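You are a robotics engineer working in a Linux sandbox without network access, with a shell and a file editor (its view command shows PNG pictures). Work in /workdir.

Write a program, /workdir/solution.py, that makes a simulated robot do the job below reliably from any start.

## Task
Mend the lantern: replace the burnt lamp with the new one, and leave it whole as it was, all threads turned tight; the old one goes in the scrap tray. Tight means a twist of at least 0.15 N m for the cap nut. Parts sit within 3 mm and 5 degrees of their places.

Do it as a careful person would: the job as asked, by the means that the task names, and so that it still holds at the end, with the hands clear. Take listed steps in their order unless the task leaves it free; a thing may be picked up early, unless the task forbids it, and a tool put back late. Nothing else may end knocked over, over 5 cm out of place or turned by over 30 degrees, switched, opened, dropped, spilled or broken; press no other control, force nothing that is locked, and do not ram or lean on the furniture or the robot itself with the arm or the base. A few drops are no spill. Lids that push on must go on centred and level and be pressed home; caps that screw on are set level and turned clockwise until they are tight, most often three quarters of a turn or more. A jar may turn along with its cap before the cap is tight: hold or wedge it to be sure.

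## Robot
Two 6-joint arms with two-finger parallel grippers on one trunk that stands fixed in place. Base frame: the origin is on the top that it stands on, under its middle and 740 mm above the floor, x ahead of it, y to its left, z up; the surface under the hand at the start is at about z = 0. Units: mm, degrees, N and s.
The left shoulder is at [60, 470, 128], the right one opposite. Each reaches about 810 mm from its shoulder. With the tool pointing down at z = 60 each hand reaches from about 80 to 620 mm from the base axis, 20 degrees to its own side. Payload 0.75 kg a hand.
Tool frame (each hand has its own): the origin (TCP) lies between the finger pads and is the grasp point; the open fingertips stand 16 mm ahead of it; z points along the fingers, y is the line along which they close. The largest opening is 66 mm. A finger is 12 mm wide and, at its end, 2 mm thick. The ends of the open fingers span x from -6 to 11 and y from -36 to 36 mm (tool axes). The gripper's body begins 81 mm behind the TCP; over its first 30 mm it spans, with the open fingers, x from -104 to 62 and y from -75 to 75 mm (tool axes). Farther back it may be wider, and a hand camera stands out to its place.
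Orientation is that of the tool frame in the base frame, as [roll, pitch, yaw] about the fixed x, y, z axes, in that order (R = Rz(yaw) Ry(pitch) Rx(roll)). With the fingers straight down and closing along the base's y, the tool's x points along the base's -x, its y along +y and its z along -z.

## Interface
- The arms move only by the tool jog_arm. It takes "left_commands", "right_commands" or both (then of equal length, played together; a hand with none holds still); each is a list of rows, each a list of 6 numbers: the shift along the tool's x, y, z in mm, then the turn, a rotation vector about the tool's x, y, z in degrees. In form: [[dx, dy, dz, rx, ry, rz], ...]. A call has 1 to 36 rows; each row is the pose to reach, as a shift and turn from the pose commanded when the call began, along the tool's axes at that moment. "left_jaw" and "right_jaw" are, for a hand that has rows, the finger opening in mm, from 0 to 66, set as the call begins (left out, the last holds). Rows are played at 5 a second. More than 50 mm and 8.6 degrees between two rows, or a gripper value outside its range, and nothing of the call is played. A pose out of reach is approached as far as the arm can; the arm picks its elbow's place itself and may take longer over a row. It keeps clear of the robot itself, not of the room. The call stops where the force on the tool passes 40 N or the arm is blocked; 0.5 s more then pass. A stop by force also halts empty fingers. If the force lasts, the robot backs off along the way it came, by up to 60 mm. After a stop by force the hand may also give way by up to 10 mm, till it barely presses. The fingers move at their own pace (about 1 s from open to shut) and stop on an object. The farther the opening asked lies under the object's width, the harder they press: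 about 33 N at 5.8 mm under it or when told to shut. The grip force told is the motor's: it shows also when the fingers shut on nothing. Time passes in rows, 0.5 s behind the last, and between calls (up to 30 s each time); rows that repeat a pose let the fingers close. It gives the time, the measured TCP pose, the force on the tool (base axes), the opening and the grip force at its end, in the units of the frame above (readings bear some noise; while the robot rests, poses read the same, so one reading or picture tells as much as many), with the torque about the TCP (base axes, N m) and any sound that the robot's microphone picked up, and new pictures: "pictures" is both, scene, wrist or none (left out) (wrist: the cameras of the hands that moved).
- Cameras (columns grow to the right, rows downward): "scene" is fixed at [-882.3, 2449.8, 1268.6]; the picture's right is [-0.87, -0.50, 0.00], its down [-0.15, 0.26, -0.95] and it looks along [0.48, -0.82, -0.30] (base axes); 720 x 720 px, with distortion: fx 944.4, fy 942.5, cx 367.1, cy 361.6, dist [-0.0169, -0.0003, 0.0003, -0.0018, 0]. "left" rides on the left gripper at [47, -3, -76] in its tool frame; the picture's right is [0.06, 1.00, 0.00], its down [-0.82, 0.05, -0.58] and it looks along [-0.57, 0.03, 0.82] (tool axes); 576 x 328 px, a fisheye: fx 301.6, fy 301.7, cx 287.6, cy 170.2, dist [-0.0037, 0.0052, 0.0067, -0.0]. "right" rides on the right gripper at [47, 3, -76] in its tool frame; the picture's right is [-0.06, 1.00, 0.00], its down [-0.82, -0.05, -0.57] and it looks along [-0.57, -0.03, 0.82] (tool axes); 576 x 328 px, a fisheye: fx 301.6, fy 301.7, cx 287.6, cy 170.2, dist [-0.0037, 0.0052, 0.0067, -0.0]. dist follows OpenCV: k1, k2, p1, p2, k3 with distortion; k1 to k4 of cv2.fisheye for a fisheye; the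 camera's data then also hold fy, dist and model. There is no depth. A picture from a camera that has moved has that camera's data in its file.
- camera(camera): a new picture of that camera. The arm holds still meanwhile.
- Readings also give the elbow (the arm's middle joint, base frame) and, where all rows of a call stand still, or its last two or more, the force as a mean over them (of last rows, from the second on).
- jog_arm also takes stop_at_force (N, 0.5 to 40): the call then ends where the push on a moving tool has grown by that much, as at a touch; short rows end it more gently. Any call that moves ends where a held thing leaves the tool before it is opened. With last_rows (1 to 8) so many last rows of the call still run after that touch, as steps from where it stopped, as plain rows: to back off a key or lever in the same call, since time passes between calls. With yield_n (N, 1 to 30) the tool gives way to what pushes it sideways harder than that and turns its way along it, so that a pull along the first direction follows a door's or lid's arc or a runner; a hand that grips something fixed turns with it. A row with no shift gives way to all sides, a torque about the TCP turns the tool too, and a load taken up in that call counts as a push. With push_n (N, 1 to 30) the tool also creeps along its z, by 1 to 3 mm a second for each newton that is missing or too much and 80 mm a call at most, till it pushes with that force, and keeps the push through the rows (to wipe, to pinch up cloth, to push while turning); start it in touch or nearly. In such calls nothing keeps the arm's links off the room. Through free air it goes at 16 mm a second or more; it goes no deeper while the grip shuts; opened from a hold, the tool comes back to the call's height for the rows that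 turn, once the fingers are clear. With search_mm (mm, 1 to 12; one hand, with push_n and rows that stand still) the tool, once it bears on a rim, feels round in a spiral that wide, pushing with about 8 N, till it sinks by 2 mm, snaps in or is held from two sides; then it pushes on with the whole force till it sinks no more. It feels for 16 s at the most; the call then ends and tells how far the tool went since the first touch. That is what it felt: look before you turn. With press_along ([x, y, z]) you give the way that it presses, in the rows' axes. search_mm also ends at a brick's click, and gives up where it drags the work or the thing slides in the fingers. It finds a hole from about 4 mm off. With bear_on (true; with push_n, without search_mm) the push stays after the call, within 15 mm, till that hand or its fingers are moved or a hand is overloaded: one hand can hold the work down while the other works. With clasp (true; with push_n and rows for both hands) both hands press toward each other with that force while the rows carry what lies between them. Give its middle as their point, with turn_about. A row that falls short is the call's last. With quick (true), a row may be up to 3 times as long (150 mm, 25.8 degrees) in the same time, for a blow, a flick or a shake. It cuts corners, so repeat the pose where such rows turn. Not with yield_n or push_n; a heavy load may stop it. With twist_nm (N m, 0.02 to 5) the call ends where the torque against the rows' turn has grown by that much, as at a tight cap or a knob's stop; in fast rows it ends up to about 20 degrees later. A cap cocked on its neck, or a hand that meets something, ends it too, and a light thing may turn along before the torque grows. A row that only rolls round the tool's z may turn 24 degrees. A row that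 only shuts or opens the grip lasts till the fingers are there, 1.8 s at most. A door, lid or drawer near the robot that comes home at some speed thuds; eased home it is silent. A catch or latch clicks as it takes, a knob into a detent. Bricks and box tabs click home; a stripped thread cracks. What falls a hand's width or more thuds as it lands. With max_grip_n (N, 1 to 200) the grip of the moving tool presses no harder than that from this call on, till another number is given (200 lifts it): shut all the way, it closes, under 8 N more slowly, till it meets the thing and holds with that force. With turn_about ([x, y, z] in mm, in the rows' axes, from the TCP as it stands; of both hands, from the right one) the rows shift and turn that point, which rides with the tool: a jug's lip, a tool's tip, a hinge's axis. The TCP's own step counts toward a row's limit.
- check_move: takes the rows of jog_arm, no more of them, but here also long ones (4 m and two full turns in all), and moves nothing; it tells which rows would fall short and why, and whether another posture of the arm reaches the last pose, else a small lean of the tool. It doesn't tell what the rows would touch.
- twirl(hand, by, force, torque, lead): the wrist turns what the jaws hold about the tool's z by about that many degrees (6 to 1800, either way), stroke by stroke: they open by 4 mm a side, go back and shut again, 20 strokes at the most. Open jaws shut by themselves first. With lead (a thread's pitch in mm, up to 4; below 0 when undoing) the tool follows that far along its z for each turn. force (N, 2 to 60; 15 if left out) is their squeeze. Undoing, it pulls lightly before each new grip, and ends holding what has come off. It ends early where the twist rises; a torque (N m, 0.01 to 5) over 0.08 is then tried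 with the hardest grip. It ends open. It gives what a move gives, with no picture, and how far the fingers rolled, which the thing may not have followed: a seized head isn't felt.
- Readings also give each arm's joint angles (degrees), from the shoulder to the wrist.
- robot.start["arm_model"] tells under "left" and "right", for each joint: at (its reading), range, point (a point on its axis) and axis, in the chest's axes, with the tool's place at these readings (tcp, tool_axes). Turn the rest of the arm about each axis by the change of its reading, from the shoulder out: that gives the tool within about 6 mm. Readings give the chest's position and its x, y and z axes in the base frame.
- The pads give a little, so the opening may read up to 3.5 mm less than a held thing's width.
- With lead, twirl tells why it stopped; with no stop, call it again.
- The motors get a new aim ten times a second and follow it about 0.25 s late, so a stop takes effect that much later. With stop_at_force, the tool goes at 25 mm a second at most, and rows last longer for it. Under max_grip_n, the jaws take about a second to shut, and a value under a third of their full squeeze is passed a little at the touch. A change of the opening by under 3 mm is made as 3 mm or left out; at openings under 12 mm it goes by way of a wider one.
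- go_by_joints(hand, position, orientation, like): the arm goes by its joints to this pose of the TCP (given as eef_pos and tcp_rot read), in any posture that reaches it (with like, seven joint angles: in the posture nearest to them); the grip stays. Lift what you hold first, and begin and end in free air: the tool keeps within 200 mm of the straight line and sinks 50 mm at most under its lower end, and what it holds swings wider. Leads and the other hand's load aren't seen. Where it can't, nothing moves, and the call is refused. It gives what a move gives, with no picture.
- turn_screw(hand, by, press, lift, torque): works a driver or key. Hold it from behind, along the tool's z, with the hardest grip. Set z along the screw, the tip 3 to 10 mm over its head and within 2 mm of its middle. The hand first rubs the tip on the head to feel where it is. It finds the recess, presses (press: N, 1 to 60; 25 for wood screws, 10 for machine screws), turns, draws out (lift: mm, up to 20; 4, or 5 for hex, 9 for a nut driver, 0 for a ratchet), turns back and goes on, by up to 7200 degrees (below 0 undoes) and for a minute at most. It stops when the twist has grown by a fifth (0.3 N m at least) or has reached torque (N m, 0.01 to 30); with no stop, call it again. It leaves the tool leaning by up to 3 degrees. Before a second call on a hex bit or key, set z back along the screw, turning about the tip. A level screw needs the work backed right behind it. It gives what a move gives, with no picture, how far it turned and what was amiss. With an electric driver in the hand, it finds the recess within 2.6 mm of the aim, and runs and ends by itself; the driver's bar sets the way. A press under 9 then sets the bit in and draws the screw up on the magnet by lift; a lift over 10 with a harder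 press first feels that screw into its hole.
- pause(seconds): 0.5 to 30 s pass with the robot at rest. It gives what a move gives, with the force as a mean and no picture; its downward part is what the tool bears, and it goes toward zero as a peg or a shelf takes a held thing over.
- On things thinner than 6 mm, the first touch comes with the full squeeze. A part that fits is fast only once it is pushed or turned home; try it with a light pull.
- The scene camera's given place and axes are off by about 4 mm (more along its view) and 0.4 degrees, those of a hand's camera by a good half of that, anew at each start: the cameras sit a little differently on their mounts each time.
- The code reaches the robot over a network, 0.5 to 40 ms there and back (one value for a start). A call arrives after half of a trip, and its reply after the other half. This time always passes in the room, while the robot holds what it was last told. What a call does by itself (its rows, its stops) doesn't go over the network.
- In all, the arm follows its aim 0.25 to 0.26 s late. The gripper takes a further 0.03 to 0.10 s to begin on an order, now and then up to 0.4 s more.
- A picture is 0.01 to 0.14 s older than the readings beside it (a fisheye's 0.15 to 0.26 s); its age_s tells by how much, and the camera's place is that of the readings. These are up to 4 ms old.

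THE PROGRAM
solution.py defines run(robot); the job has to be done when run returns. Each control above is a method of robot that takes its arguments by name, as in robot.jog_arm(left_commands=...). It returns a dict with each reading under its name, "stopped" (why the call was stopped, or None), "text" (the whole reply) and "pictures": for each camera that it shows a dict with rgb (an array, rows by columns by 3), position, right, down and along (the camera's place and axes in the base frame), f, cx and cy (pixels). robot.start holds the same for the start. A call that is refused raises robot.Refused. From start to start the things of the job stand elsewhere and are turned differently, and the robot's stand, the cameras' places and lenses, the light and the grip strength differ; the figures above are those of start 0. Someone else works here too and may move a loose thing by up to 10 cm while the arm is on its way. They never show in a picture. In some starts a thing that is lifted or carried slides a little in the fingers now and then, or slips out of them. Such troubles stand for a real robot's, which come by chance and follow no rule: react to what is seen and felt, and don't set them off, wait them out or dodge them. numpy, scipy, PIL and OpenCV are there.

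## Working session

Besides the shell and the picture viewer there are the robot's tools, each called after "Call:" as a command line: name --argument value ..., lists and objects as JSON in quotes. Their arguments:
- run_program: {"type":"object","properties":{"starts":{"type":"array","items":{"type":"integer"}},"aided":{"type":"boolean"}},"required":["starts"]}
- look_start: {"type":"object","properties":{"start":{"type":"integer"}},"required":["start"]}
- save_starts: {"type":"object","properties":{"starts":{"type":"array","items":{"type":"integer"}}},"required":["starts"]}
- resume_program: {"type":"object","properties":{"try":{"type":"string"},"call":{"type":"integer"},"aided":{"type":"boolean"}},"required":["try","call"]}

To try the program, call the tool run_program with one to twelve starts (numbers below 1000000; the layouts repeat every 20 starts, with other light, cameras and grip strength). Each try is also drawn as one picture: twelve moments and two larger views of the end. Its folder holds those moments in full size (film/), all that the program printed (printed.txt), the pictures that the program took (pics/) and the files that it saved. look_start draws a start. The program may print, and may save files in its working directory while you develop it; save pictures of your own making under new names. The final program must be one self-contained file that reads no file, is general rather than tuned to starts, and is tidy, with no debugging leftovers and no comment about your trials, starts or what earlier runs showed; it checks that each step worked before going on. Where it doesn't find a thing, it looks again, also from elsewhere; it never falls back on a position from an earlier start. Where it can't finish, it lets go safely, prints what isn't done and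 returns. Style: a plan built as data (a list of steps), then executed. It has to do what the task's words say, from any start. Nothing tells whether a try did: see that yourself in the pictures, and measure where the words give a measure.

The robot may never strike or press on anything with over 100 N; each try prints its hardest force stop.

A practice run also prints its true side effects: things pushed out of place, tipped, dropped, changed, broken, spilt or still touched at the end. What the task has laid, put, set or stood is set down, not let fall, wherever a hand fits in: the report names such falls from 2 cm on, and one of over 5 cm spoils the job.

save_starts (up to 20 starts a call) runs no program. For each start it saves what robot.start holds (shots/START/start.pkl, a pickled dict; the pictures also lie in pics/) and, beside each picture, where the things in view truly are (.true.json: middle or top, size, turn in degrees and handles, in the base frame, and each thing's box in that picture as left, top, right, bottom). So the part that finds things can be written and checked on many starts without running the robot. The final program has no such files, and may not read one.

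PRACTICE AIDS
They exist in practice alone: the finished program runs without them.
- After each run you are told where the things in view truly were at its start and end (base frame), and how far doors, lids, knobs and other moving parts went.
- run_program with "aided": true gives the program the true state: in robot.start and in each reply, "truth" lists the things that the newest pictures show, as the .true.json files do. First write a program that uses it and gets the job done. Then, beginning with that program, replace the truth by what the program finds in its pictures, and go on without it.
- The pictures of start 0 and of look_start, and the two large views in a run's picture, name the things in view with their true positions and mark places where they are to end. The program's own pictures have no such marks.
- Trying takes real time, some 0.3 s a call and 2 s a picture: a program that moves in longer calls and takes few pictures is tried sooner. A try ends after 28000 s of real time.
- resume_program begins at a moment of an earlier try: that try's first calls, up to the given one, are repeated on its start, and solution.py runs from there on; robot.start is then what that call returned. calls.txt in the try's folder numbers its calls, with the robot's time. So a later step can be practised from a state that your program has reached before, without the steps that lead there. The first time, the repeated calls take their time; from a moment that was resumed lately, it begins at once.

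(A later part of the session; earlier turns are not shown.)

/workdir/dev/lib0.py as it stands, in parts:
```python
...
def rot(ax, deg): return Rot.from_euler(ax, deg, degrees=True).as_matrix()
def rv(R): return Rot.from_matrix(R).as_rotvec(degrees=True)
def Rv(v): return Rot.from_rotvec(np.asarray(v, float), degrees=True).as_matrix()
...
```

Call:
run_program --starts '[4,3,2]' --aided true

```text
start 4: the program ran to its end; ended at 111 s after 88 calls; force stops 0; side effects: none; picture: runs/003_start4/film.png
truly, at the start (base frame, mm): louvre ring middle [290.0, 110.0, 65.0], turned -90.0 degrees; louvre ring middle [290.0, 110.0, 93.0], turned -90.0 degrees; lantern hood middle [290.0, 110.0, 126.0], turned -90.0 degrees; new lamp middle [235.0, -15.0, 51.0], turned -90.0 degrees; cap nut middle [290.0, 158.0, 126.0], turned -90.0 degrees; cap nut middle [290.0, 62.0, 126.0], turned -90.0 degrees; scrap tray top [265.0, -150.0, 18.0], turned -90.0 degrees; lantern base middle [290.0, 110.0, 70.0], turned -90.0 degrees; lantern repair board middle [350.0, 110.0, 13.0], turned -90.0 degrees; scrap tray middle [265.0, -150.0, 28.0], turned -90.0 degrees; lantern leaflet middle [620.0, 110.0, 133.0], turned -90.0 degrees
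truly, at the end (base frame, mm): louvre ring middle [290.0, 110.0, 65.0], turned -90.0 degrees; louvre ring middle [290.0, 110.0, 93.0], turned -90.0 degrees; lantern hood middle [290.0, 110.0, 126.0], turned -90.0 degrees; new lamp middle [235.0, -15.0, 51.0], turned -90.0 degrees; cap nut middle [290.0, 158.0, 126.0], turned -90.0 degrees; cap nut middle [290.0, 62.0, 126.0], turned -90.0 degrees; scrap tray top [265.0, -150.0, 18.0], turned -90.0 degrees; lantern base middle [290.0, 110.0, 70.0], turned -90.0 degrees; lantern repair board middle [350.0, 110.0, 13.0], turned -90.0 degrees; scrap tray middle [265.0, -150.0, 28.0], turned -90.0 degrees; lantern leaflet middle [620.0, 110.0, 133.0], turned -90.0 degrees
5, -0.1, 0.03] w 65.9 0.1 J [57.5, 14.2, 0.0, 79.0, 0.0, 87.9, 57.3] None
step2 8 left t 102.8 p [289.1 110.5 189.7] err [-0.9  0.5 -8.3] rerr [ 1.    0.7  -0.11] F [-0.2, 0.4, -3.9] T [-0.18, -0.1, 0.01] w 65.9 0.2 J [57.5, 14.1, 0.0, 78.7, 0.0, 88.4, 57.3] None
step2 10 left t 103.5 p [289.5 110.  192.7] err [-0.5  0.  -7.3] rerr [ 0.9  0.6 -0.1] F [-0.4, 0.8, -4.7] T [-0.14, -0.09, -0.03] w 65.9 0.1 J [57.5, 14.1, 0.0, 78.1, 0.0, 88.8, 57.3] None
step2 8 left t 104.2 p [289.7 109.8 192.9] err [-0.3 -0.2 -5.1] rerr [ 0.8  0.5 -0.1] F [2.9, -4.6, 0.3] T [0.17, 0.11, 0.02] w 65.9 0.1 J [57.5, 14.1, 0.0, 78.1, 0.0, 88.8, 57.3] None
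step2 6 left t 104.9 p [290.5 108.6 193.1] err [ 0.5 -1.4 -2.9] rerr [ 0.5  0.3 -0.1] F [4.0, -6.5, 2.1] T [0.19, 0.09, 0.0] w 65.9 0.0 J [57.5, 14.1, 0.0, 78.1, 0.0, 88.4, 57.3] None
step2 4 left t 105.7 p [290.8 108.2 192.8] err [ 0.8 -1.8 -1.2] rerr [ 0.4  0.2 -0.1] F [4.8, -6.6, 2.8] T [0.14, 0.07, -0.03] w 65.9 0.1 J [57.5, 14.1, 0.0, 78.2, 0.0, 88.2, 57.3] None
step2 2 left t 106.4 p [290.  108.6 189.5] err [ 0.  -1.4 -2.5] rerr [ 0.5  0.3 -0.1] F [4.6, -7.6, 3.1] T [0.12, 0.08, 0.03] w 65.9 0.1 J [57.5, 14.1, 0.0, 78.9, 0.0, 87.7, 57.3] None
step2 0 left t 107.1 p [290.4 108.7 188.1] err [ 0.4 -1.3 -1.9] rerr [ 0.4  0.3 -0.1] F [3.6, -6.7, 3.0] T [0.16, 0.07, 0.02] w 65.9 0.1 J [57.5, 14.1, 0.0, 79.1, 0.0, 87.3, 57.3] None
step2 -2 left t 107.8 p [290.3 108.6 187.3] err [ 0.3 -1.4 -0.7] rerr [ 0.4  0.2 -0.1] F [4.2, -6.6, 3.0] T [0.13, 0.08, 0.0] w 65.9 0.0 J [57.5, 14.1, 0.0, 79.3, 0.0, 87.1, 57.3] None
step2 -4 left t 108.5 p [290.2 108.5 186.1] err [ 0.2 -1.5  0.1] rerr [ 0.3  0.2 -0.1] F [2.7, -5.9, 3.9] T [0.14, 0.08, 0.04] w 65.9 0.1 J [57.5, 14.1, 0.0, 79.5, 0.0, 86.8, 57.3] None
step2 -6 left t 109.3 p [290.1 108.8 183.1] err [ 0.1 -1.2 -0.9] rerr [ 0.4  0.2 -0.1] F [4.0, -7.1, 2.6] T [0.17, 0.09, -0.02] w 65.9 0.1 J [57.5, 14.1, 0.0, 80.1, 0.0, 86.3, 57.3] None
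step2 -4 left t 110.0 p [290.  109.  183.1] err [ 0.  -1.  -2.9] rerr [ 0.4  0.3 -0.1] F [0.4, -1.2, -1.2] T [-0.15, -0.1, 0.0] w 65.9 0.2 J [57.5, 14.0, 0.0, 80.2, 0.0, 86.3, 57.3] None
step2 -2 left t 110.7 p [289.7 110.7 183. ] err [-0.3  0.7 -5. ] rerr [ 0.7  0.5 -0.2] F [-1.1, 1.8, -3.8] T [-0.14, -0.12, 0.02] w 65.9 0.1 J [57.4, 14.0, 0.0, 80.1, 0.0, 86.7, 57.2] None
step2 0 left t 111.4 p [289.8 110.5 185.4] err [-0.2  0.5 -4.6] rerr [ 0.8  0.5 -0.1] F [-2.5, 2.8, -3.8] T [-0.15, -0.12, 0.0] w 65.9 0.1 J [57.4, 14.0, 0.0, 79.7, 0.0, 87.2, 57.2] None

start 3: the program ran to its end; ended at 112 s after 88 calls; force stops 0; side effects: none; picture: runs/003_start3/film.png
truly, at the start (base frame, mm): louvre ring middle [290.0, 60.0, 65.0], turned -90.0 degrees; louvre ring middle [290.0, 60.0, 93.0], turned -90.0 degrees; lantern hood middle [290.0, 60.0, 126.0], turned -90.0 degrees; new lamp middle [235.0, -65.0, 51.0], turned -90.0 degrees; cap nut middle [290.0, 108.0, 126.0], turned -90.0 degrees; cap nut middle [290.0, 12.0, 126.0], turned -90.0 degrees; scrap tray top [265.0, -200.0, 18.0], turned -90.0 degrees; lantern base middle [290.0, 60.0, 70.0], turned -90.0 degrees; scrap tray middle [265.0, -200.0, 28.0], turned -90.0 degrees; lantern repair board middle [350.0, 60.0, 13.0], turned -90.0 degrees; lantern leaflet middle [620.0, 60.0, 133.0], turned -90.0 degrees
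truly, at the end (base frame, mm): louvre ring middle [290.0, 60.0, 65.0], turned -90.0 degrees; louvre ring middle [290.0, 60.0, 93.0], turned -90.0 degrees; lantern hood middle [290.0, 60.0, 126.0], turned -90.0 degrees; new lamp middle [235.0, -65.0, 51.0], turned -90.0 degrees; cap nut middle [290.0, 108.0, 126.0], turned -90.0 degrees; cap nut middle [290.0, 12.0, 126.0], turned -90.0 degrees; scrap tray top [265.0, -200.0, 18.0], turned -90.0 degrees; lantern base middle [290.0, 60.0, 70.0], turned -90.0 degrees; lantern repair board middle [350.0, 60.0, 13.0], turned -90.0 degrees; scrap tray middle [265.0, -200.0, 28.0], turned -90.0 degrees; lantern leaflet middle [620.0, 60.0, 133.0], turned -90.0 degrees
 F [-1.4, 0.8, -4.4] T [-0.21, -0.14, 0.08] w 66.0 0.1 J [60.9, 23.3, 0.0, 65.2, -0.3, 92.3, 61.0] None
step2 8 left t 103.2 p [289.4  59.6 190.2] err [-0.6 -0.4 -7.8] rerr [0.9 0.1 0.1] F [-0.5, 2.6, -4.3] T [-0.17, -0.16, 0.02] w 66.0 0.1 J [60.9, 23.3, 0.0, 64.8, -0.3, 92.7, 61.0] None
step2 10 left t 104.0 p [289.4  59.4 192.9] err [-0.6 -0.6 -7.1] rerr [0.8 0.1 0.1] F [-1.0, 2.7, -3.4] T [-0.2, -0.13, 0.01] w 66.0 0.0 J [60.9, 23.2, 0.0, 64.4, -0.3, 93.1, 61.0] None
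step2 8 left t 104.7 p [289.5  59.4 193. ] err [-0.5 -0.6 -5. ] rerr [0.8 0.1 0.1] F [2.7, -5.2, 1.5] T [0.24, 0.12, 0.03] w 66.0 0.1 J [60.9, 23.2, 0.0, 64.3, -0.3, 93.2, 61.0] None
step2 6 left t 105.4 p [289.7  59.  192.3] err [-0.3 -1.  -3.7] rerr [0.6 0.  0.1] F [4.6, -8.3, 3.5] T [0.21, 0.13, 0.02] w 66.0 0.1 J [60.9, 23.2, 0.0, 64.5, -0.3, 92.8, 61.0] None
step2 4 left t 106.1 p [289.9  58.8 190.4] err [-0.1 -1.2 -3.6] rerr [0.6 0.  0.1] F [4.0, -8.6, 2.1] T [0.19, 0.11, 0.04] w 66.0 0.1 J [60.9, 23.2, 0.0, 64.9, -0.3, 92.4, 61.0] None
step2 2 left t 106.8 p [289.9  58.6 188.1] err [-0.1 -1.4 -3.9] rerr [0.6 0.  0.1] F [4.3, -8.2, 3.2] T [0.23, 0.12, 0.03] w 66.0 0.0 J [60.9, 23.2, 0.0, 65.3, -0.3, 92.0, 61.0] None
step2 0 left t 107.6 p [289.7  58.6 185.9] err [-0.3 -1.4 -4.1] rerr [0.6 0.  0.1] F [4.6, -8.0, 3.3] T [0.23, 0.1, 0.02] w 66.0 0.1 J [60.9, 23.2, 0.0, 65.7, -0.3, 91.6, 61.0] None
step2 -2 left t 108.3 p [289.9  58.9 184.2] err [-0.1 -1.1 -3.8] rerr [0.7 0.  0.1] F [4.8, -8.0, 3.3] T [0.2, 0.12, 0.03] w 66.0 0.0 J [60.9, 23.2, 0.0, 66.0, -0.3, 91.3, 61.0] None
step2 -4 left t 109.0 p [290.   58.6 182.9] err [ 0.  -1.4 -3.1] rerr [ 0.5 -0.1  0.1] F [4.3, -7.6, 3.5] T [0.22, 0.14, 0.0] w 66.0 0.0 J [60.9, 23.2, 0.0, 66.3, -0.3, 90.9, 61.0] None
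step2 -6 left t 109.8 p [289.6  59.2 178.6] err [-0.4 -0.8 -5.4] rerr [0.8 0.1 0.1] F [5.0, -9.7, 2.7] T [0.22, 0.07, 0.04] w 66.0 0.0 J [60.9, 23.2, 0.0, 67.1, -0.3, 90.4, 61.0] None
step2 -4 left t 110.5 p [289.6  59.3 178.6] err [-0.4 -0.7 -7.4] rerr [0.8 0.1 0.1] F [0.8, -1.8, -2.1] T [-0.09, -0.06, 0.04] w 66.0 0.0 J [60.9, 23.2, 0.0, 67.1, -0.3, 90.3, 61.0] None
step2 -2 left t 111.2 p [289.2  59.8 179.7] err [-0.8 -0.2 -8.3] rerr [0.9 0.1 0.1] F [0.7, 1.1, -3.5] T [-0.22, -0.13, 0.0] w 66.0 0.1 J [60.9, 23.2, 0.0, 66.9, -0.3, 90.7, 61.0] None
step2 0 left t 111.9 p [289.2  60.1 181.5] err [-0.8  0.1 -8.5] rerr [0.9 0.2 0.1] F [0.9, 0.9, -3.6] T [-0.19, -0.13, 0.03] w 66.0 0.0 J [60.9, 23.2, 0.0, 66.7, -0.3, 91.1, 61.0] None

start 2: the program ran to its end; ended at 113 s after 88 calls; force stops 0; side effects: none; picture: runs/003_start2/film.png
truly, at the start (base frame, mm): louvre ring middle [290.0, 110.0, 65.0], turned -90.0 degrees; louvre ring middle [290.0, 110.0, 93.0], turned -90.0 degrees; lantern hood middle [290.0, 110.0, 126.0], turned -90.0 degrees; new lamp middle [235.0, -15.0, 51.0], turned -90.0 degrees; cap nut middle [290.0, 158.0, 126.0], turned -90.0 degrees; cap nut middle [290.0, 62.0, 126.0], turned -90.0 degrees; scrap tray top [265.0, -150.0, 18.0], turned -90.0 degrees; lantern base middle [290.0, 110.0, 70.0], turned -90.0 degrees; scrap tray middle [265.0, -150.0, 28.0], turned -90.0 degrees; lantern repair board middle [350.0, 110.0, 13.0], turned -90.0 degrees; lantern leaflet middle [622.0, 86.0, 133.0], turned -90.0 degrees
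truly, at the end (base frame, mm): louvre ring middle [290.0, 110.0, 65.0], turned -90.0 degrees; louvre ring middle [290.0, 110.0, 93.0], turned -90.0 degrees; lantern hood middle [290.0, 110.0, 126.0], turned -90.0 degrees; new lamp middle [235.0, -15.0, 51.0], turned -90.0 degrees; cap nut middle [290.0, 158.0, 126.0], turned -90.0 degrees; cap nut middle [290.0, 62.0, 126.0], turned -90.0 degrees; scrap tray top [265.0, -150.0, 18.0], turned -90.0 degrees; lantern base middle [290.0, 110.0, 70.0], turned -90.0 degrees; lantern repair board middle [350.0, 110.0, 13.0], turned -90.0 degrees; scrap tray middle [265.0, -150.0, 28.0], turned -90.0 degrees; lantern leaflet middle [622.0, 86.0, 133.0], turned -90.0 degrees
8, -0.11, 0.02] w 66.0 0.0 J [57.6, 14.1, 0.0, 78.9, -0.1, 88.0, 57.6] None
step2 8 left t 104.4 p [289.  110.2 189.6] err [-1.   0.2 -8.4] rerr [ 1.   0.5 -0. ] F [-1.3, 1.4, -5.7] T [-0.21, -0.13, 0.01] w 66.0 0.1 J [57.6, 14.1, 0.0, 78.8, -0.1, 88.2, 57.6] None
step2 10 left t 105.1 p [290.2 110.2 191.8] err [ 0.2  0.2 -8.2] rerr [ 0.9  0.4 -0. ] F [-1.1, 1.6, -4.9] T [-0.18, -0.18, 0.04] w 66.0 0.1 J [57.4, 14.1, 0.0, 78.3, -0.1, 88.6, 57.4] None
step2 8 left t 105.9 p [290.3 110.1 192. ] err [ 0.3  0.1 -6. ] rerr [ 0.9  0.4 -0. ] F [-0.6, 1.6, -2.5] T [0.01, -0.04, -0.01] w 66.0 0.1 J [57.4, 14.1, 0.0, 78.3, -0.1, 88.6, 57.4] None
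step2 6 left t 106.6 p [290.6 109.3 192.2] err [ 0.6 -0.7 -3.8] rerr [ 0.6  0.2 -0. ] F [3.5, -7.2, 3.1] T [0.2, 0.12, 0.0] w 66.0 0.0 J [57.4, 14.1, 0.0, 78.3, -0.1, 88.3, 57.4] None
step2 4 left t 107.4 p [290.9 109.  191.8] err [ 0.9 -1.  -2.2] rerr [ 0.5  0.2 -0. ] F [5.2, -8.3, 3.1] T [0.16, 0.15, -0.01] w 66.0 0.1 J [57.4, 14.1, 0.0, 78.4, -0.1, 88.1, 57.4] None
step2 2 left t 108.1 p [291.1 108.8 191. ] err [ 1.1 -1.2 -1. ] rerr [ 0.5  0.1 -0. ] F [4.9, -7.1, 3.1] T [0.2, 0.17, 0.01] w 66.0 0.0 J [57.4, 14.1, 0.0, 78.6, -0.1, 87.8, 57.4] None
step2 0 left t 108.9 p [291.  109.  188.9] err [ 1.  -1.  -1.1] rerr [ 0.4  0.1 -0. ] F [4.6, -6.8, 2.9] T [0.17, 0.13, 0.01] w 66.0 0.1 J [57.4, 14.0, 0.0, 79.0, -0.1, 87.4, 57.4] None
step2 -2 left t 109.6 p [291.3 109.  186.3] err [ 1.3 -1.  -1.7] rerr [0.3 0.  0. ] F [3.6, -7.0, 3.3] T [0.2, 0.1, 0.01] w 66.0 0.1 J [57.4, 14.0, 0.0, 79.5, -0.1, 86.8, 57.4] None
step2 -4 left t 110.3 p [291.2 108.9 185.5] err [ 1.2 -1.1 -0.5] rerr [0.3 0.  0. ] F [3.6, -6.8, 2.9] T [0.21, 0.11, 0.01] w 66.0 0.0 J [57.4, 14.0, 0.0, 79.7, -0.1, 86.6, 57.4] None
step2 -6 left t 111.1 p [291.3 108.8 184.2] err [ 1.3 -1.2  0.2] rerr [0.3 0.  0. ] F [3.4, -5.4, 2.3] T [0.18, 0.13, 0.0] w 66.0 0.0 J [57.4, 14.0, 0.0, 79.9, -0.1, 86.3, 57.4] None
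step2 -4 left t 111.8 p [291.3 108.8 184.2] err [ 1.3 -1.2 -1.8] rerr [0.3 0.  0. ] F [2.1, -3.3, 0.2] T [-0.11, -0.05, 0.03] w 66.0 0.2 J [57.4, 14.0, 0.0, 79.9, -0.1, 86.3, 57.4] None
step2 -2 left t 112.6 p [290.7 109.7 184.2] err [ 0.7 -0.3 -3.8] rerr [ 0.5  0.1 -0. ] F [0.5, 0.8, -2.0] T [-0.17, -0.11, 0.01] w 66.0 0.0 J [57.4, 14.0, 0.0, 79.9, -0.1, 86.6, 57.4] None
step2 0 left t 113.3 p [290.1 110.6 184.6] err [ 0.1  0.6 -5.4] rerr [ 0.8  0.3 -0. ] F [-2.9, 3.5, -4.0] T [-0.25, -0.13, -0.02] w 66.0 0.1 J [57.4, 14.0, 0.0, 79.9, -0.1, 87.0, 57.4] None
```

```bash
cd /workdir; ls runs; grep -v ^view runs/*3_start4/printed.txt | sed 's/w 6.*J/J/; s/left t//; s/p \[.*\] err/err/' | cut -c1-170
```

```text
002_start4
003_start2
003_start3
003_start4
 right t 3.0 err [1.6 1.  0.3] rerr [ 0.8 -0.1  0. ] F [4.8, 1.0, 2.5] T [-0.04, -0.19, 0.0] J [14.2, -30.2, 0.0, 112.0, 0.8, 98.0, 14.2] None
f0  60.3 err [0.1 0.1 4.5] rerr [-0.3 -0.3 -0.1] F [0.2, -1.6, 4.1] T [0.21, 0.04, 0.01] J [57.4, 13.1, 0.0, 79.3, -0.1, 87.2, 57.3] None
pause  62.8 err [0.  0.4 4. ] rerr [-0.2 -0.2 -0.1] F [0.4, -1.2, 2.9] T [0.17, 0.02, -0.01] J [57.4, 13.1, 0.0, 79.4, 0.0, 87.2, 57.3] None
pause  65.3 err [0.1 0.5 3.2] rerr [-0.2 -0.2 -0.1] F [-0.2, 0.0, 2.7] T [0.11, 0.03, -0.01] J [57.4, 13.2, 0.0, 79.4, 0.0, 87.2, 57.3] None
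pause  67.8 err [0.1 0.6 2.8] rerr [-0.1 -0.2 -0. ] F [-0.8, 0.3, 1.4] T [0.11, 0.01, 0.01] J [57.4, 13.2, 0.0, 79.5, 0.0, 87.2, 57.3] None
pause  70.3 err [0.  0.7 2.5] rerr [-0.1 -0.1 -0. ] F [-0.4, 0.5, 1.6] T [0.1, 0.01, 0.01] J [57.4, 13.2, 0.0, 79.5, 0.0, 87.2, 57.3] None
step0 1  71.0 err [-1.   0.6  2.2] rerr [-0.1 -0.1 -0.1] F [-4.3, 5.1, -1.4] T [-0.1, -0.09, -0.04] J [57.4, 13.3, 0.0, 79.5, 0.0, 87.2, 57.3] None
step0 2  71.8 err [-1.7  0.9  1.9] rerr [-0.  -0.1 -0.2] F [-3.0, 5.4, -1.0] T [-0.02, -0.12, -0.02] J [57.4, 13.3, 0.0, 79.5, 0.0, 87.2, 57.2] None
step0 3  72.5 err [-2.1  0.5  1.2] rerr [ 0.1 -0.  -0.2] F [-5.5, 8.0, -3.3] T [-0.16, -0.16, 0.01] J [57.3, 13.5, 0.0, 79.3, 0.0, 87.3, 57.1] None
step0 4  73.2 err [-1.7  0.9  0.6] rerr [ 0.2 -0.  -0.1] F [-4.4, 7.1, -3.1] T [-0.04, -0.08, 0.02] J [57.1, 13.6, 0.0, 79.3, 0.0, 87.3, 57.0] None
step0 5  73.9 err [-2.2  0.8  0.9] rerr [ 0.1 -0.  -0.1] F [-4.8, 6.8, -3.3] T [-0.09, -0.16, 0.01] J [57.1, 13.7, 0.0, 79.2, 0.0, 87.3, 56.9] None
step0 6  74.7 err [-2.6  1.1  0.8] rerr [ 0.1 -0.  -0.1] F [-2.6, 4.1, -1.6] T [0.08, 0.0, 0.0] J [57.0, 13.7, 0.0, 79.1, 0.0, 87.3, 56.8] None
step0 8  75.4 err [-2.3  0.9  0.1] rerr [ 0.1 -0.  -0.1] F [-4.6, 7.9, -3.6] T [-0.1, -0.13, 0.01] J [56.7, 14.0, 0.0, 78.8, 0.0, 87.3, 56.6] None
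step0 10  76.1 err [-2.2 -0.2  0. ] rerr [ 0.1 -0.  -0.1] F [-5.6, 8.2, -3.6] T [-0.12, -0.15, 0.0] J [56.6, 14.4, 0.0, 78.3, 0.0, 87.5, 56.4] None
step0 8  76.8 err [-0.2 -0.2  0.1] rerr [ 0.1 -0.  -0.1] F [-0.6, 1.1, -0.7] T [-0.03, -0.07, -0.01] J [56.6, 14.4, 0.0, 78.3, 0.0, 87.5, 56.4] None
step0 6  77.5 err [ 1.8 -0.2  0.1] rerr [0.1 0.  0. ] F [1.6, -0.8, 1.5] T [-0.11, -0.09, -0.01] J [56.6, 14.4, 0.0, 78.3, 0.0, 87.5, 56.5] None
step0 4  78.3 err [ 2.4  0.2 -1.5] rerr [ 0.4  0.2 -0. ] F [5.0, -6.1, 2.8] T [0.18, 0.11, -0.02] J [56.7, 14.4, 0.0, 78.6, 0.0, 87.5, 56.7] None
step0 2  79.0 err [ 2.1 -0.7 -1.5] rerr [ 0.4  0.2 -0.1] F [4.9, -6.4, 3.3] T [0.15, 0.05, -0.05] J [57.0, 14.4, 0.0, 78.6, 0.0, 87.5, 56.9] None
step0 0  79.7 err [ 2.5 -0.6 -3.6] rerr [ 0.6  0.4 -0. ] F [5.4, -8.0, 2.5] T [0.16, 0.06, 0.0] J [57.2, 14.4, 0.0, 79.0, 0.0, 87.4, 57.1] None
step0 -2  80.4 err [ 1.7 -1.  -5. ] rerr [ 0.8  0.5 -0. ] F [7.1, -9.2, 2.9] T [0.16, 0.08, -0.04] J [57.6, 14.3, 0.0, 79.4, 0.0, 87.3, 57.5] None
step0 -4  81.2 err [ 1.9 -1.3 -4.8] rerr [ 0.8  0.5 -0. ] F [6.0, -9.2, 1.9] T [0.14, 0.04, 0.01] J [57.7, 14.2, 0.0, 79.5, 0.0, 87.3, 57.7] None
step0 -6  81.9 err [ 2.5 -1.3 -5.4] rerr [ 0.8  0.5 -0. ] F [6.9, -9.0, 1.6] T [0.17, 0.07, -0.04] J [57.9, 14.0, 0.0, 79.9, 0.0, 87.1, 57.9] None
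step0 -4  82.6 err [ 0.5 -1.2 -5.3] rerr [ 0.8  0.5 -0. ] F [3.9, -5.9, 0.0] T [0.03, 0.0, -0.05] J [57.9, 14.0, 0.0, 79.9, 0.0, 87.1, 57.9] None
step0 -2  83.3 err [-1.  -0.9 -5.2] rerr [ 0.8  0.5 -0.1] F [1.1, -3.1, -1.4] T [0.12, 0.0, 0.05] J [57.8, 14.0, 0.0, 79.9, 0.0, 87.1, 57.7] None
step0 0  84.0 err [-1.7  0.2 -5.1] rerr [ 0.8  0.5 -0.1] F [1.8, -2.2, -2.2] T [0.08, -0.01, 0.0] J [57.6, 14.0, 0.0, 79.9, 0.0, 87.1, 57.5] None
step1 1  84.8 err [-1.2 -0.6 -5. ] rerr [ 0.8  0.5 -0.1] F [1.2, -2.5, -0.6] T [0.04, -0.01, 0.03] J [57.5, 13.9, 0.0, 79.9, 0.0, 87.1, 57.4] None
step1 2  85.5 err [-0.4 -1.2 -4.8] rerr [ 0.8  0.4 -0.1] F [3.9, -6.2, 0.0] T [0.14, 0.04, 0.0] J [57.4, 13.9, 0.0, 79.9, 0.0, 87.1, 57.2] None
step1 3  86.2 err [ 0.3 -1.6 -4.7] rerr [ 0.8  0.5 -0.1] F [6.0, -9.7, 2.4] T [0.14, 0.12, 0.01] J [57.3, 13.9, 0.0, 79.9, 0.0, 87.1, 57.1] None
step1 4  86.9 err [ 0.7 -1.  -5.1] rerr [ 0.8  0.5 -0.1] F [5.3, -9.5, 2.1] T [0.16, 0.09, 0.01] J [57.2, 13.7, 0.0, 80.3, 0.0, 87.0, 57.0] None
step1 5  87.6 err [ 0.7 -1.9 -5.1] rerr [ 0.8  0.5 -0.1] F [6.4, -9.9, 1.3] T [0.16, 0.06, 0.0] J [57.2, 13.7, 0.0, 80.3, 0.0, 87.0, 57.0] None
step1 6  88.4 err [ 0.7 -2.8 -5. ] rerr [ 0.8  0.5 -0.1] F [5.2, -9.3, 2.7] T [0.13, 0.06, -0.01] J [57.2, 13.7, 0.0, 80.3, 0.0, 87.0, 57.0] None
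step1 8  89.1 err [ 0.3 -2.3 -5.5] rerr [ 0.8  0.5 -0.1] F [6.2, -9.9, 2.7] T [0.2, 0.08, 0.01] J [57.0, 13.3, 0.0, 81.0, 0.0, 86.7, 56.8] None
step1 10  89.8 err [ 0.5 -2.  -4.8] rerr [ 0.8  0.5 -0.1] F [6.2, -8.3, 1.9] T [0.17, 0.07, 0.01] J [56.8, 12.9, 0.0, 81.4, 0.0, 86.6, 56.6] None
step1 8  90.5 err [ 0.6  0.  -4.8] rerr [ 0.7  0.5 -0.1] F [2.7, -3.2, -0.8] T [0.06, 0.0, 0.02] J [56.8, 12.8, 0.0, 81.5, 0.0, 86.6, 56.6] None
step1 6  91.2 err [ 0.6  1.9 -4.7] rerr [ 0.7  0.4 -0.1] F [-0.2, 0.5, -3.0] T [-0.04, -0.03, -0.02] J [56.8, 12.8, 0.0, 81.5, 0.0, 86.6, 56.7] None
step1 4  92.0 err [ 0.3  2.4 -2.9] rerr [ 0.5  0.3 -0. ] F [-2.4, 4.9, -3.7] T [-0.14, -0.12, -0.04] J [56.9, 12.8, 0.0, 81.1, 0.0, 86.7, 56.9] None
step1 2  92.7 err [0.1 2.3 0.2] rerr [0.1 0.  0. ] F [-4.2, 6.5, -3.6] T [-0.16, -0.11, -0.01] J [57.1, 12.8, 0.0, 80.5, 0.0, 86.8, 57.0] None
step1 0  93.4 err [0.2 2.1 1. ] rerr [ 0.1 -0.  -0.1] F [-4.4, 7.2, -3.1] T [-0.13, -0.1, -0.01] J [57.3, 13.1, 0.0, 79.9, 0.0, 87.1, 57.2] None
step1 -2  94.1 err [-1.   1.3  0.4] rerr [0.1 0.  0. ] F [-5.0, 7.6, -3.9] T [-0.12, -0.1, 0.01] J [57.6, 13.5, 0.0, 79.5, 0.0, 87.1, 57.5] None
step1 -4  94.8 err [-0.5  2.3  0.4] rerr [0.1 0.  0. ] F [-4.4, 7.1, -2.7] T [-0.11, -0.1, 0.01] J [57.6, 13.8, 0.0, 79.1, 0.0, 87.3, 57.5] None
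step1 -6  95.6 err [0.7 2.3 0.2] rerr [0.1 0.  0. ] F [-4.8, 7.4, -4.4] T [-0.16, -0.11, 0.0] J [57.6, 14.2, 0.0, 78.5, 0.0, 87.4, 57.6] None
step1 -4  96.3 err [0.7 0.2 0.2] rerr [0.1 0.  0. ] F [-0.3, 0.9, 0.1] T [-0.05, -0.04, 0.02] J [57.6, 14.3, 0.0, 78.5, 0.0, 87.4, 57.6] None
step1 -2  97.0 err [ 0.6 -1.4 -0.9] rerr [ 0.2  0.1 -0. ] F [3.7, -5.8, 2.7] T [0.14, 0.08, 0.04] J [57.6, 14.3, 0.0, 78.6, 0.0, 87.4, 57.6] None
step1 0  97.7 err [-0.2 -2.4 -2.4] rerr [ 0.5  0.3 -0. ] F [4.1, -7.4, 2.6] T [0.17, 0.08, 0.0] J [57.6, 14.3, 0.0, 78.9, 0.0, 87.4, 57.6] None
step2 1  98.5 err [-0.4 -2.1 -3.9] rerr [ 0.5  0.3 -0.1] F [4.2, -9.1, 2.8] T [0.1, 0.02, 0.02] J [57.6, 14.2, 0.0, 79.1, 0.0, 87.4, 57.5] None
step2 2  99.2 err [-0.4 -2.  -4.9] rerr [ 0.5  0.3 -0.1] F [3.9, -7.0, 0.1] T [-0.12, -0.1, 0.02] J [57.6, 14.2, 0.0, 79.1, 0.0, 87.4, 57.5] None
step2 3  99.9 err [-0.3 -0.7 -5.6] rerr [ 0.8  0.5 -0.1] F [1.6, -3.3, -2.3] T [-0.19, -0.1, 0.0] J [57.5, 14.2, 0.0, 79.1, 0.0, 87.7, 57.3] None
step2 4  100.6 err [-0.3 -0.6 -6.5] rerr [ 0.8  0.5 -0.1] F [1.4, -3.1, -2.2] T [-0.15, -0.11, 0.01] J [57.5, 14.2, 0.0, 79.1, 0.0, 87.7, 57.3] None
step2 5  101.3 err [-0.8  0.  -7.5] rerr [ 0.9  0.6 -0.1] F [0.6, -1.2, -3.7] T [-0.15, -0.11, 0.02] J [57.5, 14.2, 0.0, 79.1, 0.0, 87.9, 57.3] None
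step2 6  102.0 err [-0.9  0.2 -8.3] rerr [ 0.9  0.6 -0.1] F [0.5, 0.8, -3.2] T [-0.15, -0.1, 0.03] J [57.5, 14.2, 0.0, 79.0, 0.0, 87.9, 57.3] None
step2 8  102.8 err [-0.9  0.5 -8.3] rerr [ 1.    0.7  -0.11] F [-0.2, 0.4, -3.9] T [-0.18, -0.1, 0.01] J [57.5, 14.1, 0.0, 78.7, 0.0, 88.4, 57.3] None
step2 10  103.5 err [-0.5  0.  -7.3] rerr [ 0.9  0.6 -0.1] F [-0.4, 0.8, -4.7] T [-0.14, -0.09, -0.03] J [57.5, 14.1, 0.0, 78.1, 0.0, 88.8, 57.3] None
step2 8  104.2 err [-0.3 -0.2 -5.1] rerr [ 0.8  0.5 -0.1] F [2.9, -4.6, 0.3] T [0.17, 0.11, 0.02] J [57.5, 14.1, 0.0, 78.1, 0.0, 88.8, 57.3] None
step2 6  104.9 err [ 0.5 -1.4 -2.9] rerr [ 0.5  0.3 -0.1] F [4.0, -6.5, 2.1] T [0.19, 0.09, 0.0] J [57.5, 14.1, 0.0, 78.1, 0.0, 88.4, 57.3] None
step2 4  105.7 err [ 0.8 -1.8 -1.2] rerr [ 0.4  0.2 -0.1] F [4.8, -6.6, 2.8] T [0.14, 0.07, -0.03] J [57.5, 14.1, 0.0, 78.2, 0.0, 88.2, 57.3] None
step2 2  106.4 err [ 0.  -1.4 -2.5] rerr [ 0.5  0.3 -0.1] F [4.6, -7.6, 3.1] T [0.12, 0.08, 0.03] J [57.5, 14.1, 0.0, 78.9, 0.0, 87.7, 57.3] None
step2 0  107.1 err [ 0.4 -1.3 -1.9] rerr [ 0.4  0.3 -0.1] F [3.6, -6.7, 3.0] T [0.16, 0.07, 0.02] J [57.5, 14.1, 0.0, 79.1, 0.0, 87.3, 57.3] None
step2 -2  107.8 err [ 0.3 -1.4 -0.7] rerr [ 0.4  0.2 -0.1] F [4.2, -6.6, 3.0] T [0.13, 0.08, 0.0] J [57.5, 14.1, 0.0, 79.3, 0.0, 87.1, 57.3] None
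step2 -4  108.5 err [ 0.2 -1.5  0.1] rerr [ 0.3  0.2 -0.1] F [2.7, -5.9, 3.9] T [0.14, 0.08, 0.04] J [57.5, 14.1, 0.0, 79.5, 0.0, 86.8, 57.3] None
step2 -6  109.3 err [ 0.1 -1.2 -0.9] rerr [ 0.4  0.2 -0.1] F [4.0, -7.1, 2.6] T [0.17, 0.09, -0.02] J [57.5, 14.1, 0.0, 80.1, 0.0, 86.3, 57.3] None
step2 -4  110.0 err [ 0.  -1.  -2.9] rerr [ 0.4  0.3 -0.1] F [0.4, -1.2, -1.2] T [-0.15, -0.1, 0.0] J [57.5, 14.0, 0.0, 80.2, 0.0, 86.3, 57.3] None
step2 -2  110.7 err [-0.3  0.7 -5. ] rerr [ 0.7  0.5 -0.2] F [-1.1, 1.8, -3.8] T [-0.14, -0.12, 0.02] J [57.4, 14.0, 0.0, 80.1, 0.0, 86.7, 57.2] None
step2 0  111.4 err [-0.2  0.5 -4.6] rerr [ 0.8  0.5 -0.1] F [-2.5, 2.8, -3.8] T [-0.15, -0.12, 0.0] J [57.4, 14.0, 0.0, 79.7, 0.0, 87.2, 57.2] None
```

```bash
cd /workdir
cat > dev/kin.py <<'EOF'
import numpy as np
from lib0 import *
class Kin:
    def __init__(s, start, h):
        m = start['arm_model'][h]; k = [0,1,3,4,5,6]
        c = np.array(start['chest position']); c=np.array([0,0,128.])
        s.k = k; s.at = np.array(m['at'])[k]; s.pt = np.array(m['point'])[k] + c
        s.ax = np.array(m['axis'])[k]; s.ax /= np.linalg.norm(s.ax, axis=1)[:, None]
        s.p0 = np.array(m['tcp']) + c
        s.R0 = Rot.from_matrix(np.array(m['tool_axes']).T).as_matrix()
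    def fk(s, q, jac=False):
        R = np.eye(3); t = np.zeros(3); A = []; P = []
        for i in range(6):
            A.append(R @ s.ax[i]); P.append(R @ s.pt[i] + t)
            Ri = Rv(s.ax[i] * (q[i] - s.at[i]))
            t = t + R @ (s.pt[i] - Ri @ s.pt[i]); R = R @ Ri
        p = R @ s.p0 + t; Q = R @ s.R0
        if not jac: return p, Q
        A = np.array(A); P = np.array(P)
        return p, Q, np.vstack([np.cross(A, p - P).T * np.pi / 180, A.T]), A, P
    def ik(s, p, R, q):
        q = np.array(q, float)
        for _ in range(20):
            a, B, J, _, _ = s.fk(q, True)
            d = np.linalg.solve(J, np.r_[p - a, rv(R @ B.T)]); q += d
            if abs(d).max() < 1e-5: break
        return q
EOF
cat > tmp/a.py <<'EOF'
import sys; sys.path.insert(0,'dev')
from kin import *
st=pickle.load(open('shots/4/start.pkl','rb')); K=Kin(st,'left')
L=pickle.load(open('runs/003_start4/log.pkl','rb'))
E=[];T=[];Q=[]
res=[]
for tag,cmd,r in L[1:]:
    qr=np.array(r['left_joint angles'])[K.k]; p=np.array(r['left_eef_pos']); R=rot('xyz',r['left_tcp_rot'])
    q=K.ik(p,R,qr); qc=K.ik(*cmd['left'],qr); J=K.fk(q,True)[2]
    tau=J[:3].T@np.array(r['left_contact_force'])*180/np.pi/1000+J[3:].T@np.array(r['left_torque'])
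    res.append(q-qr); E.append(qc-q); T.append(tau); Q.append(q)
E=np.array(E);T=np.array(T);Q=np.array(Q)
print('ik-read',np.mean(res,0),np.std(res,0))
for j in range(6):
    a=np.polyfit(T[25:,j],E[25:,j],1); print(j,a,'res',np.std(E[25:,j]-np.polyval(a,T[25:,j])).round(3),'range',E[25:,j].min().round(2),E[25:,j].max().round(2),T[25:,j].min().round(2),T[25:,j].max().round(2))
import importlib.util; print(importlib.util.find_spec('matplotlib'))
for i in range(25): print(Q[i].round(0),E[i],T[i])
EOF
python3 tmp/a.py
```

```text
ik-read [-0.01 -0.01 -0.    0.01 -0.01 -0.  ] [0.03 0.04 0.06 0.03 0.05 0.05]
0 [-0.29 -0.03] res 0.12 range -0.28 0.26 -0.41 0.55
1 [ 0.02 -0.43] res 0.524 range -1.27 0.42 -1.46 1.78
2 [-0.18  0.08] res 0.178 range -0.58 0.84 -3.22 3.02
3 [-0.05  0.03] res 0.035 range -0.05 0.11 -0.25 0.23
4 [ 0.1 -0.2] res 0.135 range -0.61 0.21 -2.18 1.8
5 [-1.95  0.04] res 0.105 range -0.2 0.28 -0.05 0.05
None
[65.  8. 74. -0. 98. 65.] [ 0.04 -0.07 -0.06  0.18 -0.01  0.17] [ 0.13 -0.8  -1.64  0.05 -0.72 -0.04]
[68.  6. 89. -0. 86. 68.] [ 0.26 -0.62  0.17  0.17 -0.24  0.35] [-0.01 -0.07 -2.76 -0.04 -1.8  -0.01]
[62.  1. 99. -0. 81. 61.] [-0.1  -0.59 -0.01  0.15  0.11 -0.13] [ 0.25 -0.12 -2.56  0.04 -1.53 -0.05]
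[56.  3. 97. -0. 80. 56.] [-0.11  0.7  -0.93  0.09 -0.08 -0.13] [0.25 0.29 2.2  0.09 1.54 0.  ]
[63. 20. 74. -0. 86. 63.] [ 0.03  0.42 -0.85  0.05  0.34  0.13] [0.26 0.88 2.95 0.12 1.81 0.01]
[74. 24. 68. -0. 89. 74.] [-0.04  0.53 -0.73  0.12  0.13  0.06] [ 0.05  0.91  2.72  0.06  1.75 -0.07]
[73. 32. 64. -0. 84. 73.] [-0.15  0.02 -0.07  0.12 -0.33 -0.16] [0.07 1.46 3.4  0.15 2.31 0.06]
[ 67.  -5. 107.  -0.  78.  67.] [-0.16 -0.29 -0.03  0.13  0.27 -0.09] [-0.05 -0.29 -2.57  0.02 -1.7   0.03]
[ 58. -14. 128.  -0.  66.  57.] [ 0.01  0.28 -0.04  0.06 -0.33  0.18] [ 0.01 -0.01 -2.07 -0.06 -1.17 -0.  ]
[61. -3. 90. -0. 94. 16.] [-0.09  0.51 -0.53  0.19 -0.04 -0.37] [0.31 0.67 2.57 0.15 1.21 0.02]
[ 62.  -8. 114.  -0.  75.  17.] [ 0.15 -0.21  0.54  0.17 -0.8   0.11] [-0.09 -0.34 -2.48 -0.09 -1.23 -0.05]
[ 51.   0.  83.   0.  96. -39.] [-0.11  0.5  -0.23 -0.05 -0.04 -0.11] [ 0.01  0.38  2.53 -0.07  1.49  0.03]
[ 43.  -7. 111.   0.  76. -47.] [-0.53 -0.68  0.93 -0.21 -0.47 -0.28] [ 0.04  0.07 -2.08 -0.06 -1.22 -0.03]
[ 38.  -6. 124.   0.  62. -52.] [ 0.03  0.32  0.7  -0.35 -0.28  0.39] [ 0.51 -0.78 -0.87  0.21  0.06 -0.01]
[ 36.   3. 107.   0.  70. -54.] [ 0.12  0.44 -0.4  -0.41  0.11  0.36] [0.3  0.12 2.14 0.11 1.19 0.02]
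[ 44.  11.  73.   0.  95. -91.] [ 0.3   0.64 -0.7  -0.21  0.36 -0.02] [-0.28  1.05  2.95 -0.12  1.6   0.03]
[ 38.  12.  88.   0.  79. -97.] [-0.14  0.54 -0.02 -0.2   0.26 -0.11] [ 0.05 -1.39 -1.48 -0.01 -0.25 -0.01]
[  49.   26.   52.   -0.  103. -131.] [-0.08 -0.2   0.23  0.01  0.11 -0.28] [-0.18  1.39  3.21 -0.01  2.23 -0.03]
[  44.   23.   70.   -0.   87. -136.] [-0.24 -1.54  0.76  0.02 -0.21 -0.33] [-0.27 -0.34 -3.17 -0.1  -2.33  0.03]
[ 53.   5.  90.   0.  86. -38.] [-0.16 -0.99  0.59 -0.06 -0.02  0.04] [-0.05  0.13 -2.76 -0.1  -2.05  0.01]
[63.  8. 81. -0. 91. 63.] [ 0.09  0.27 -0.38  0.09  0.16  0.09] [-0.68  0.66  2.58 -0.33  1.47  0.01]
[ 68.  19.  66.  -0.  95. 113.] [-0.01  0.06 -0.07  0.13  0.06  0.2 ] [-0.21  0.76  2.9  -0.06  1.97 -0.01]
[ 62.  27.  56.  -0.  97. 152.] [-0.27 -0.13  0.68  0.1  -0.72  0.14] [ 0.17  1.65  3.54  0.08  2.26 -0.05]
[ 67.  16.  79.  -0.  86. 112.] [ 0.21 -0.88  0.    0.1   0.08 -0.4 ] [-0.36  0.03 -2.78 -0.17 -2.04  0.02]
[65.  9. 74. -0. 98. 65.] [-0.18 -1.05 -0.02  0.15 -0.19 -0.06] [ 0.11  1.2   0.19  0.06 -0.66  0.03]
```

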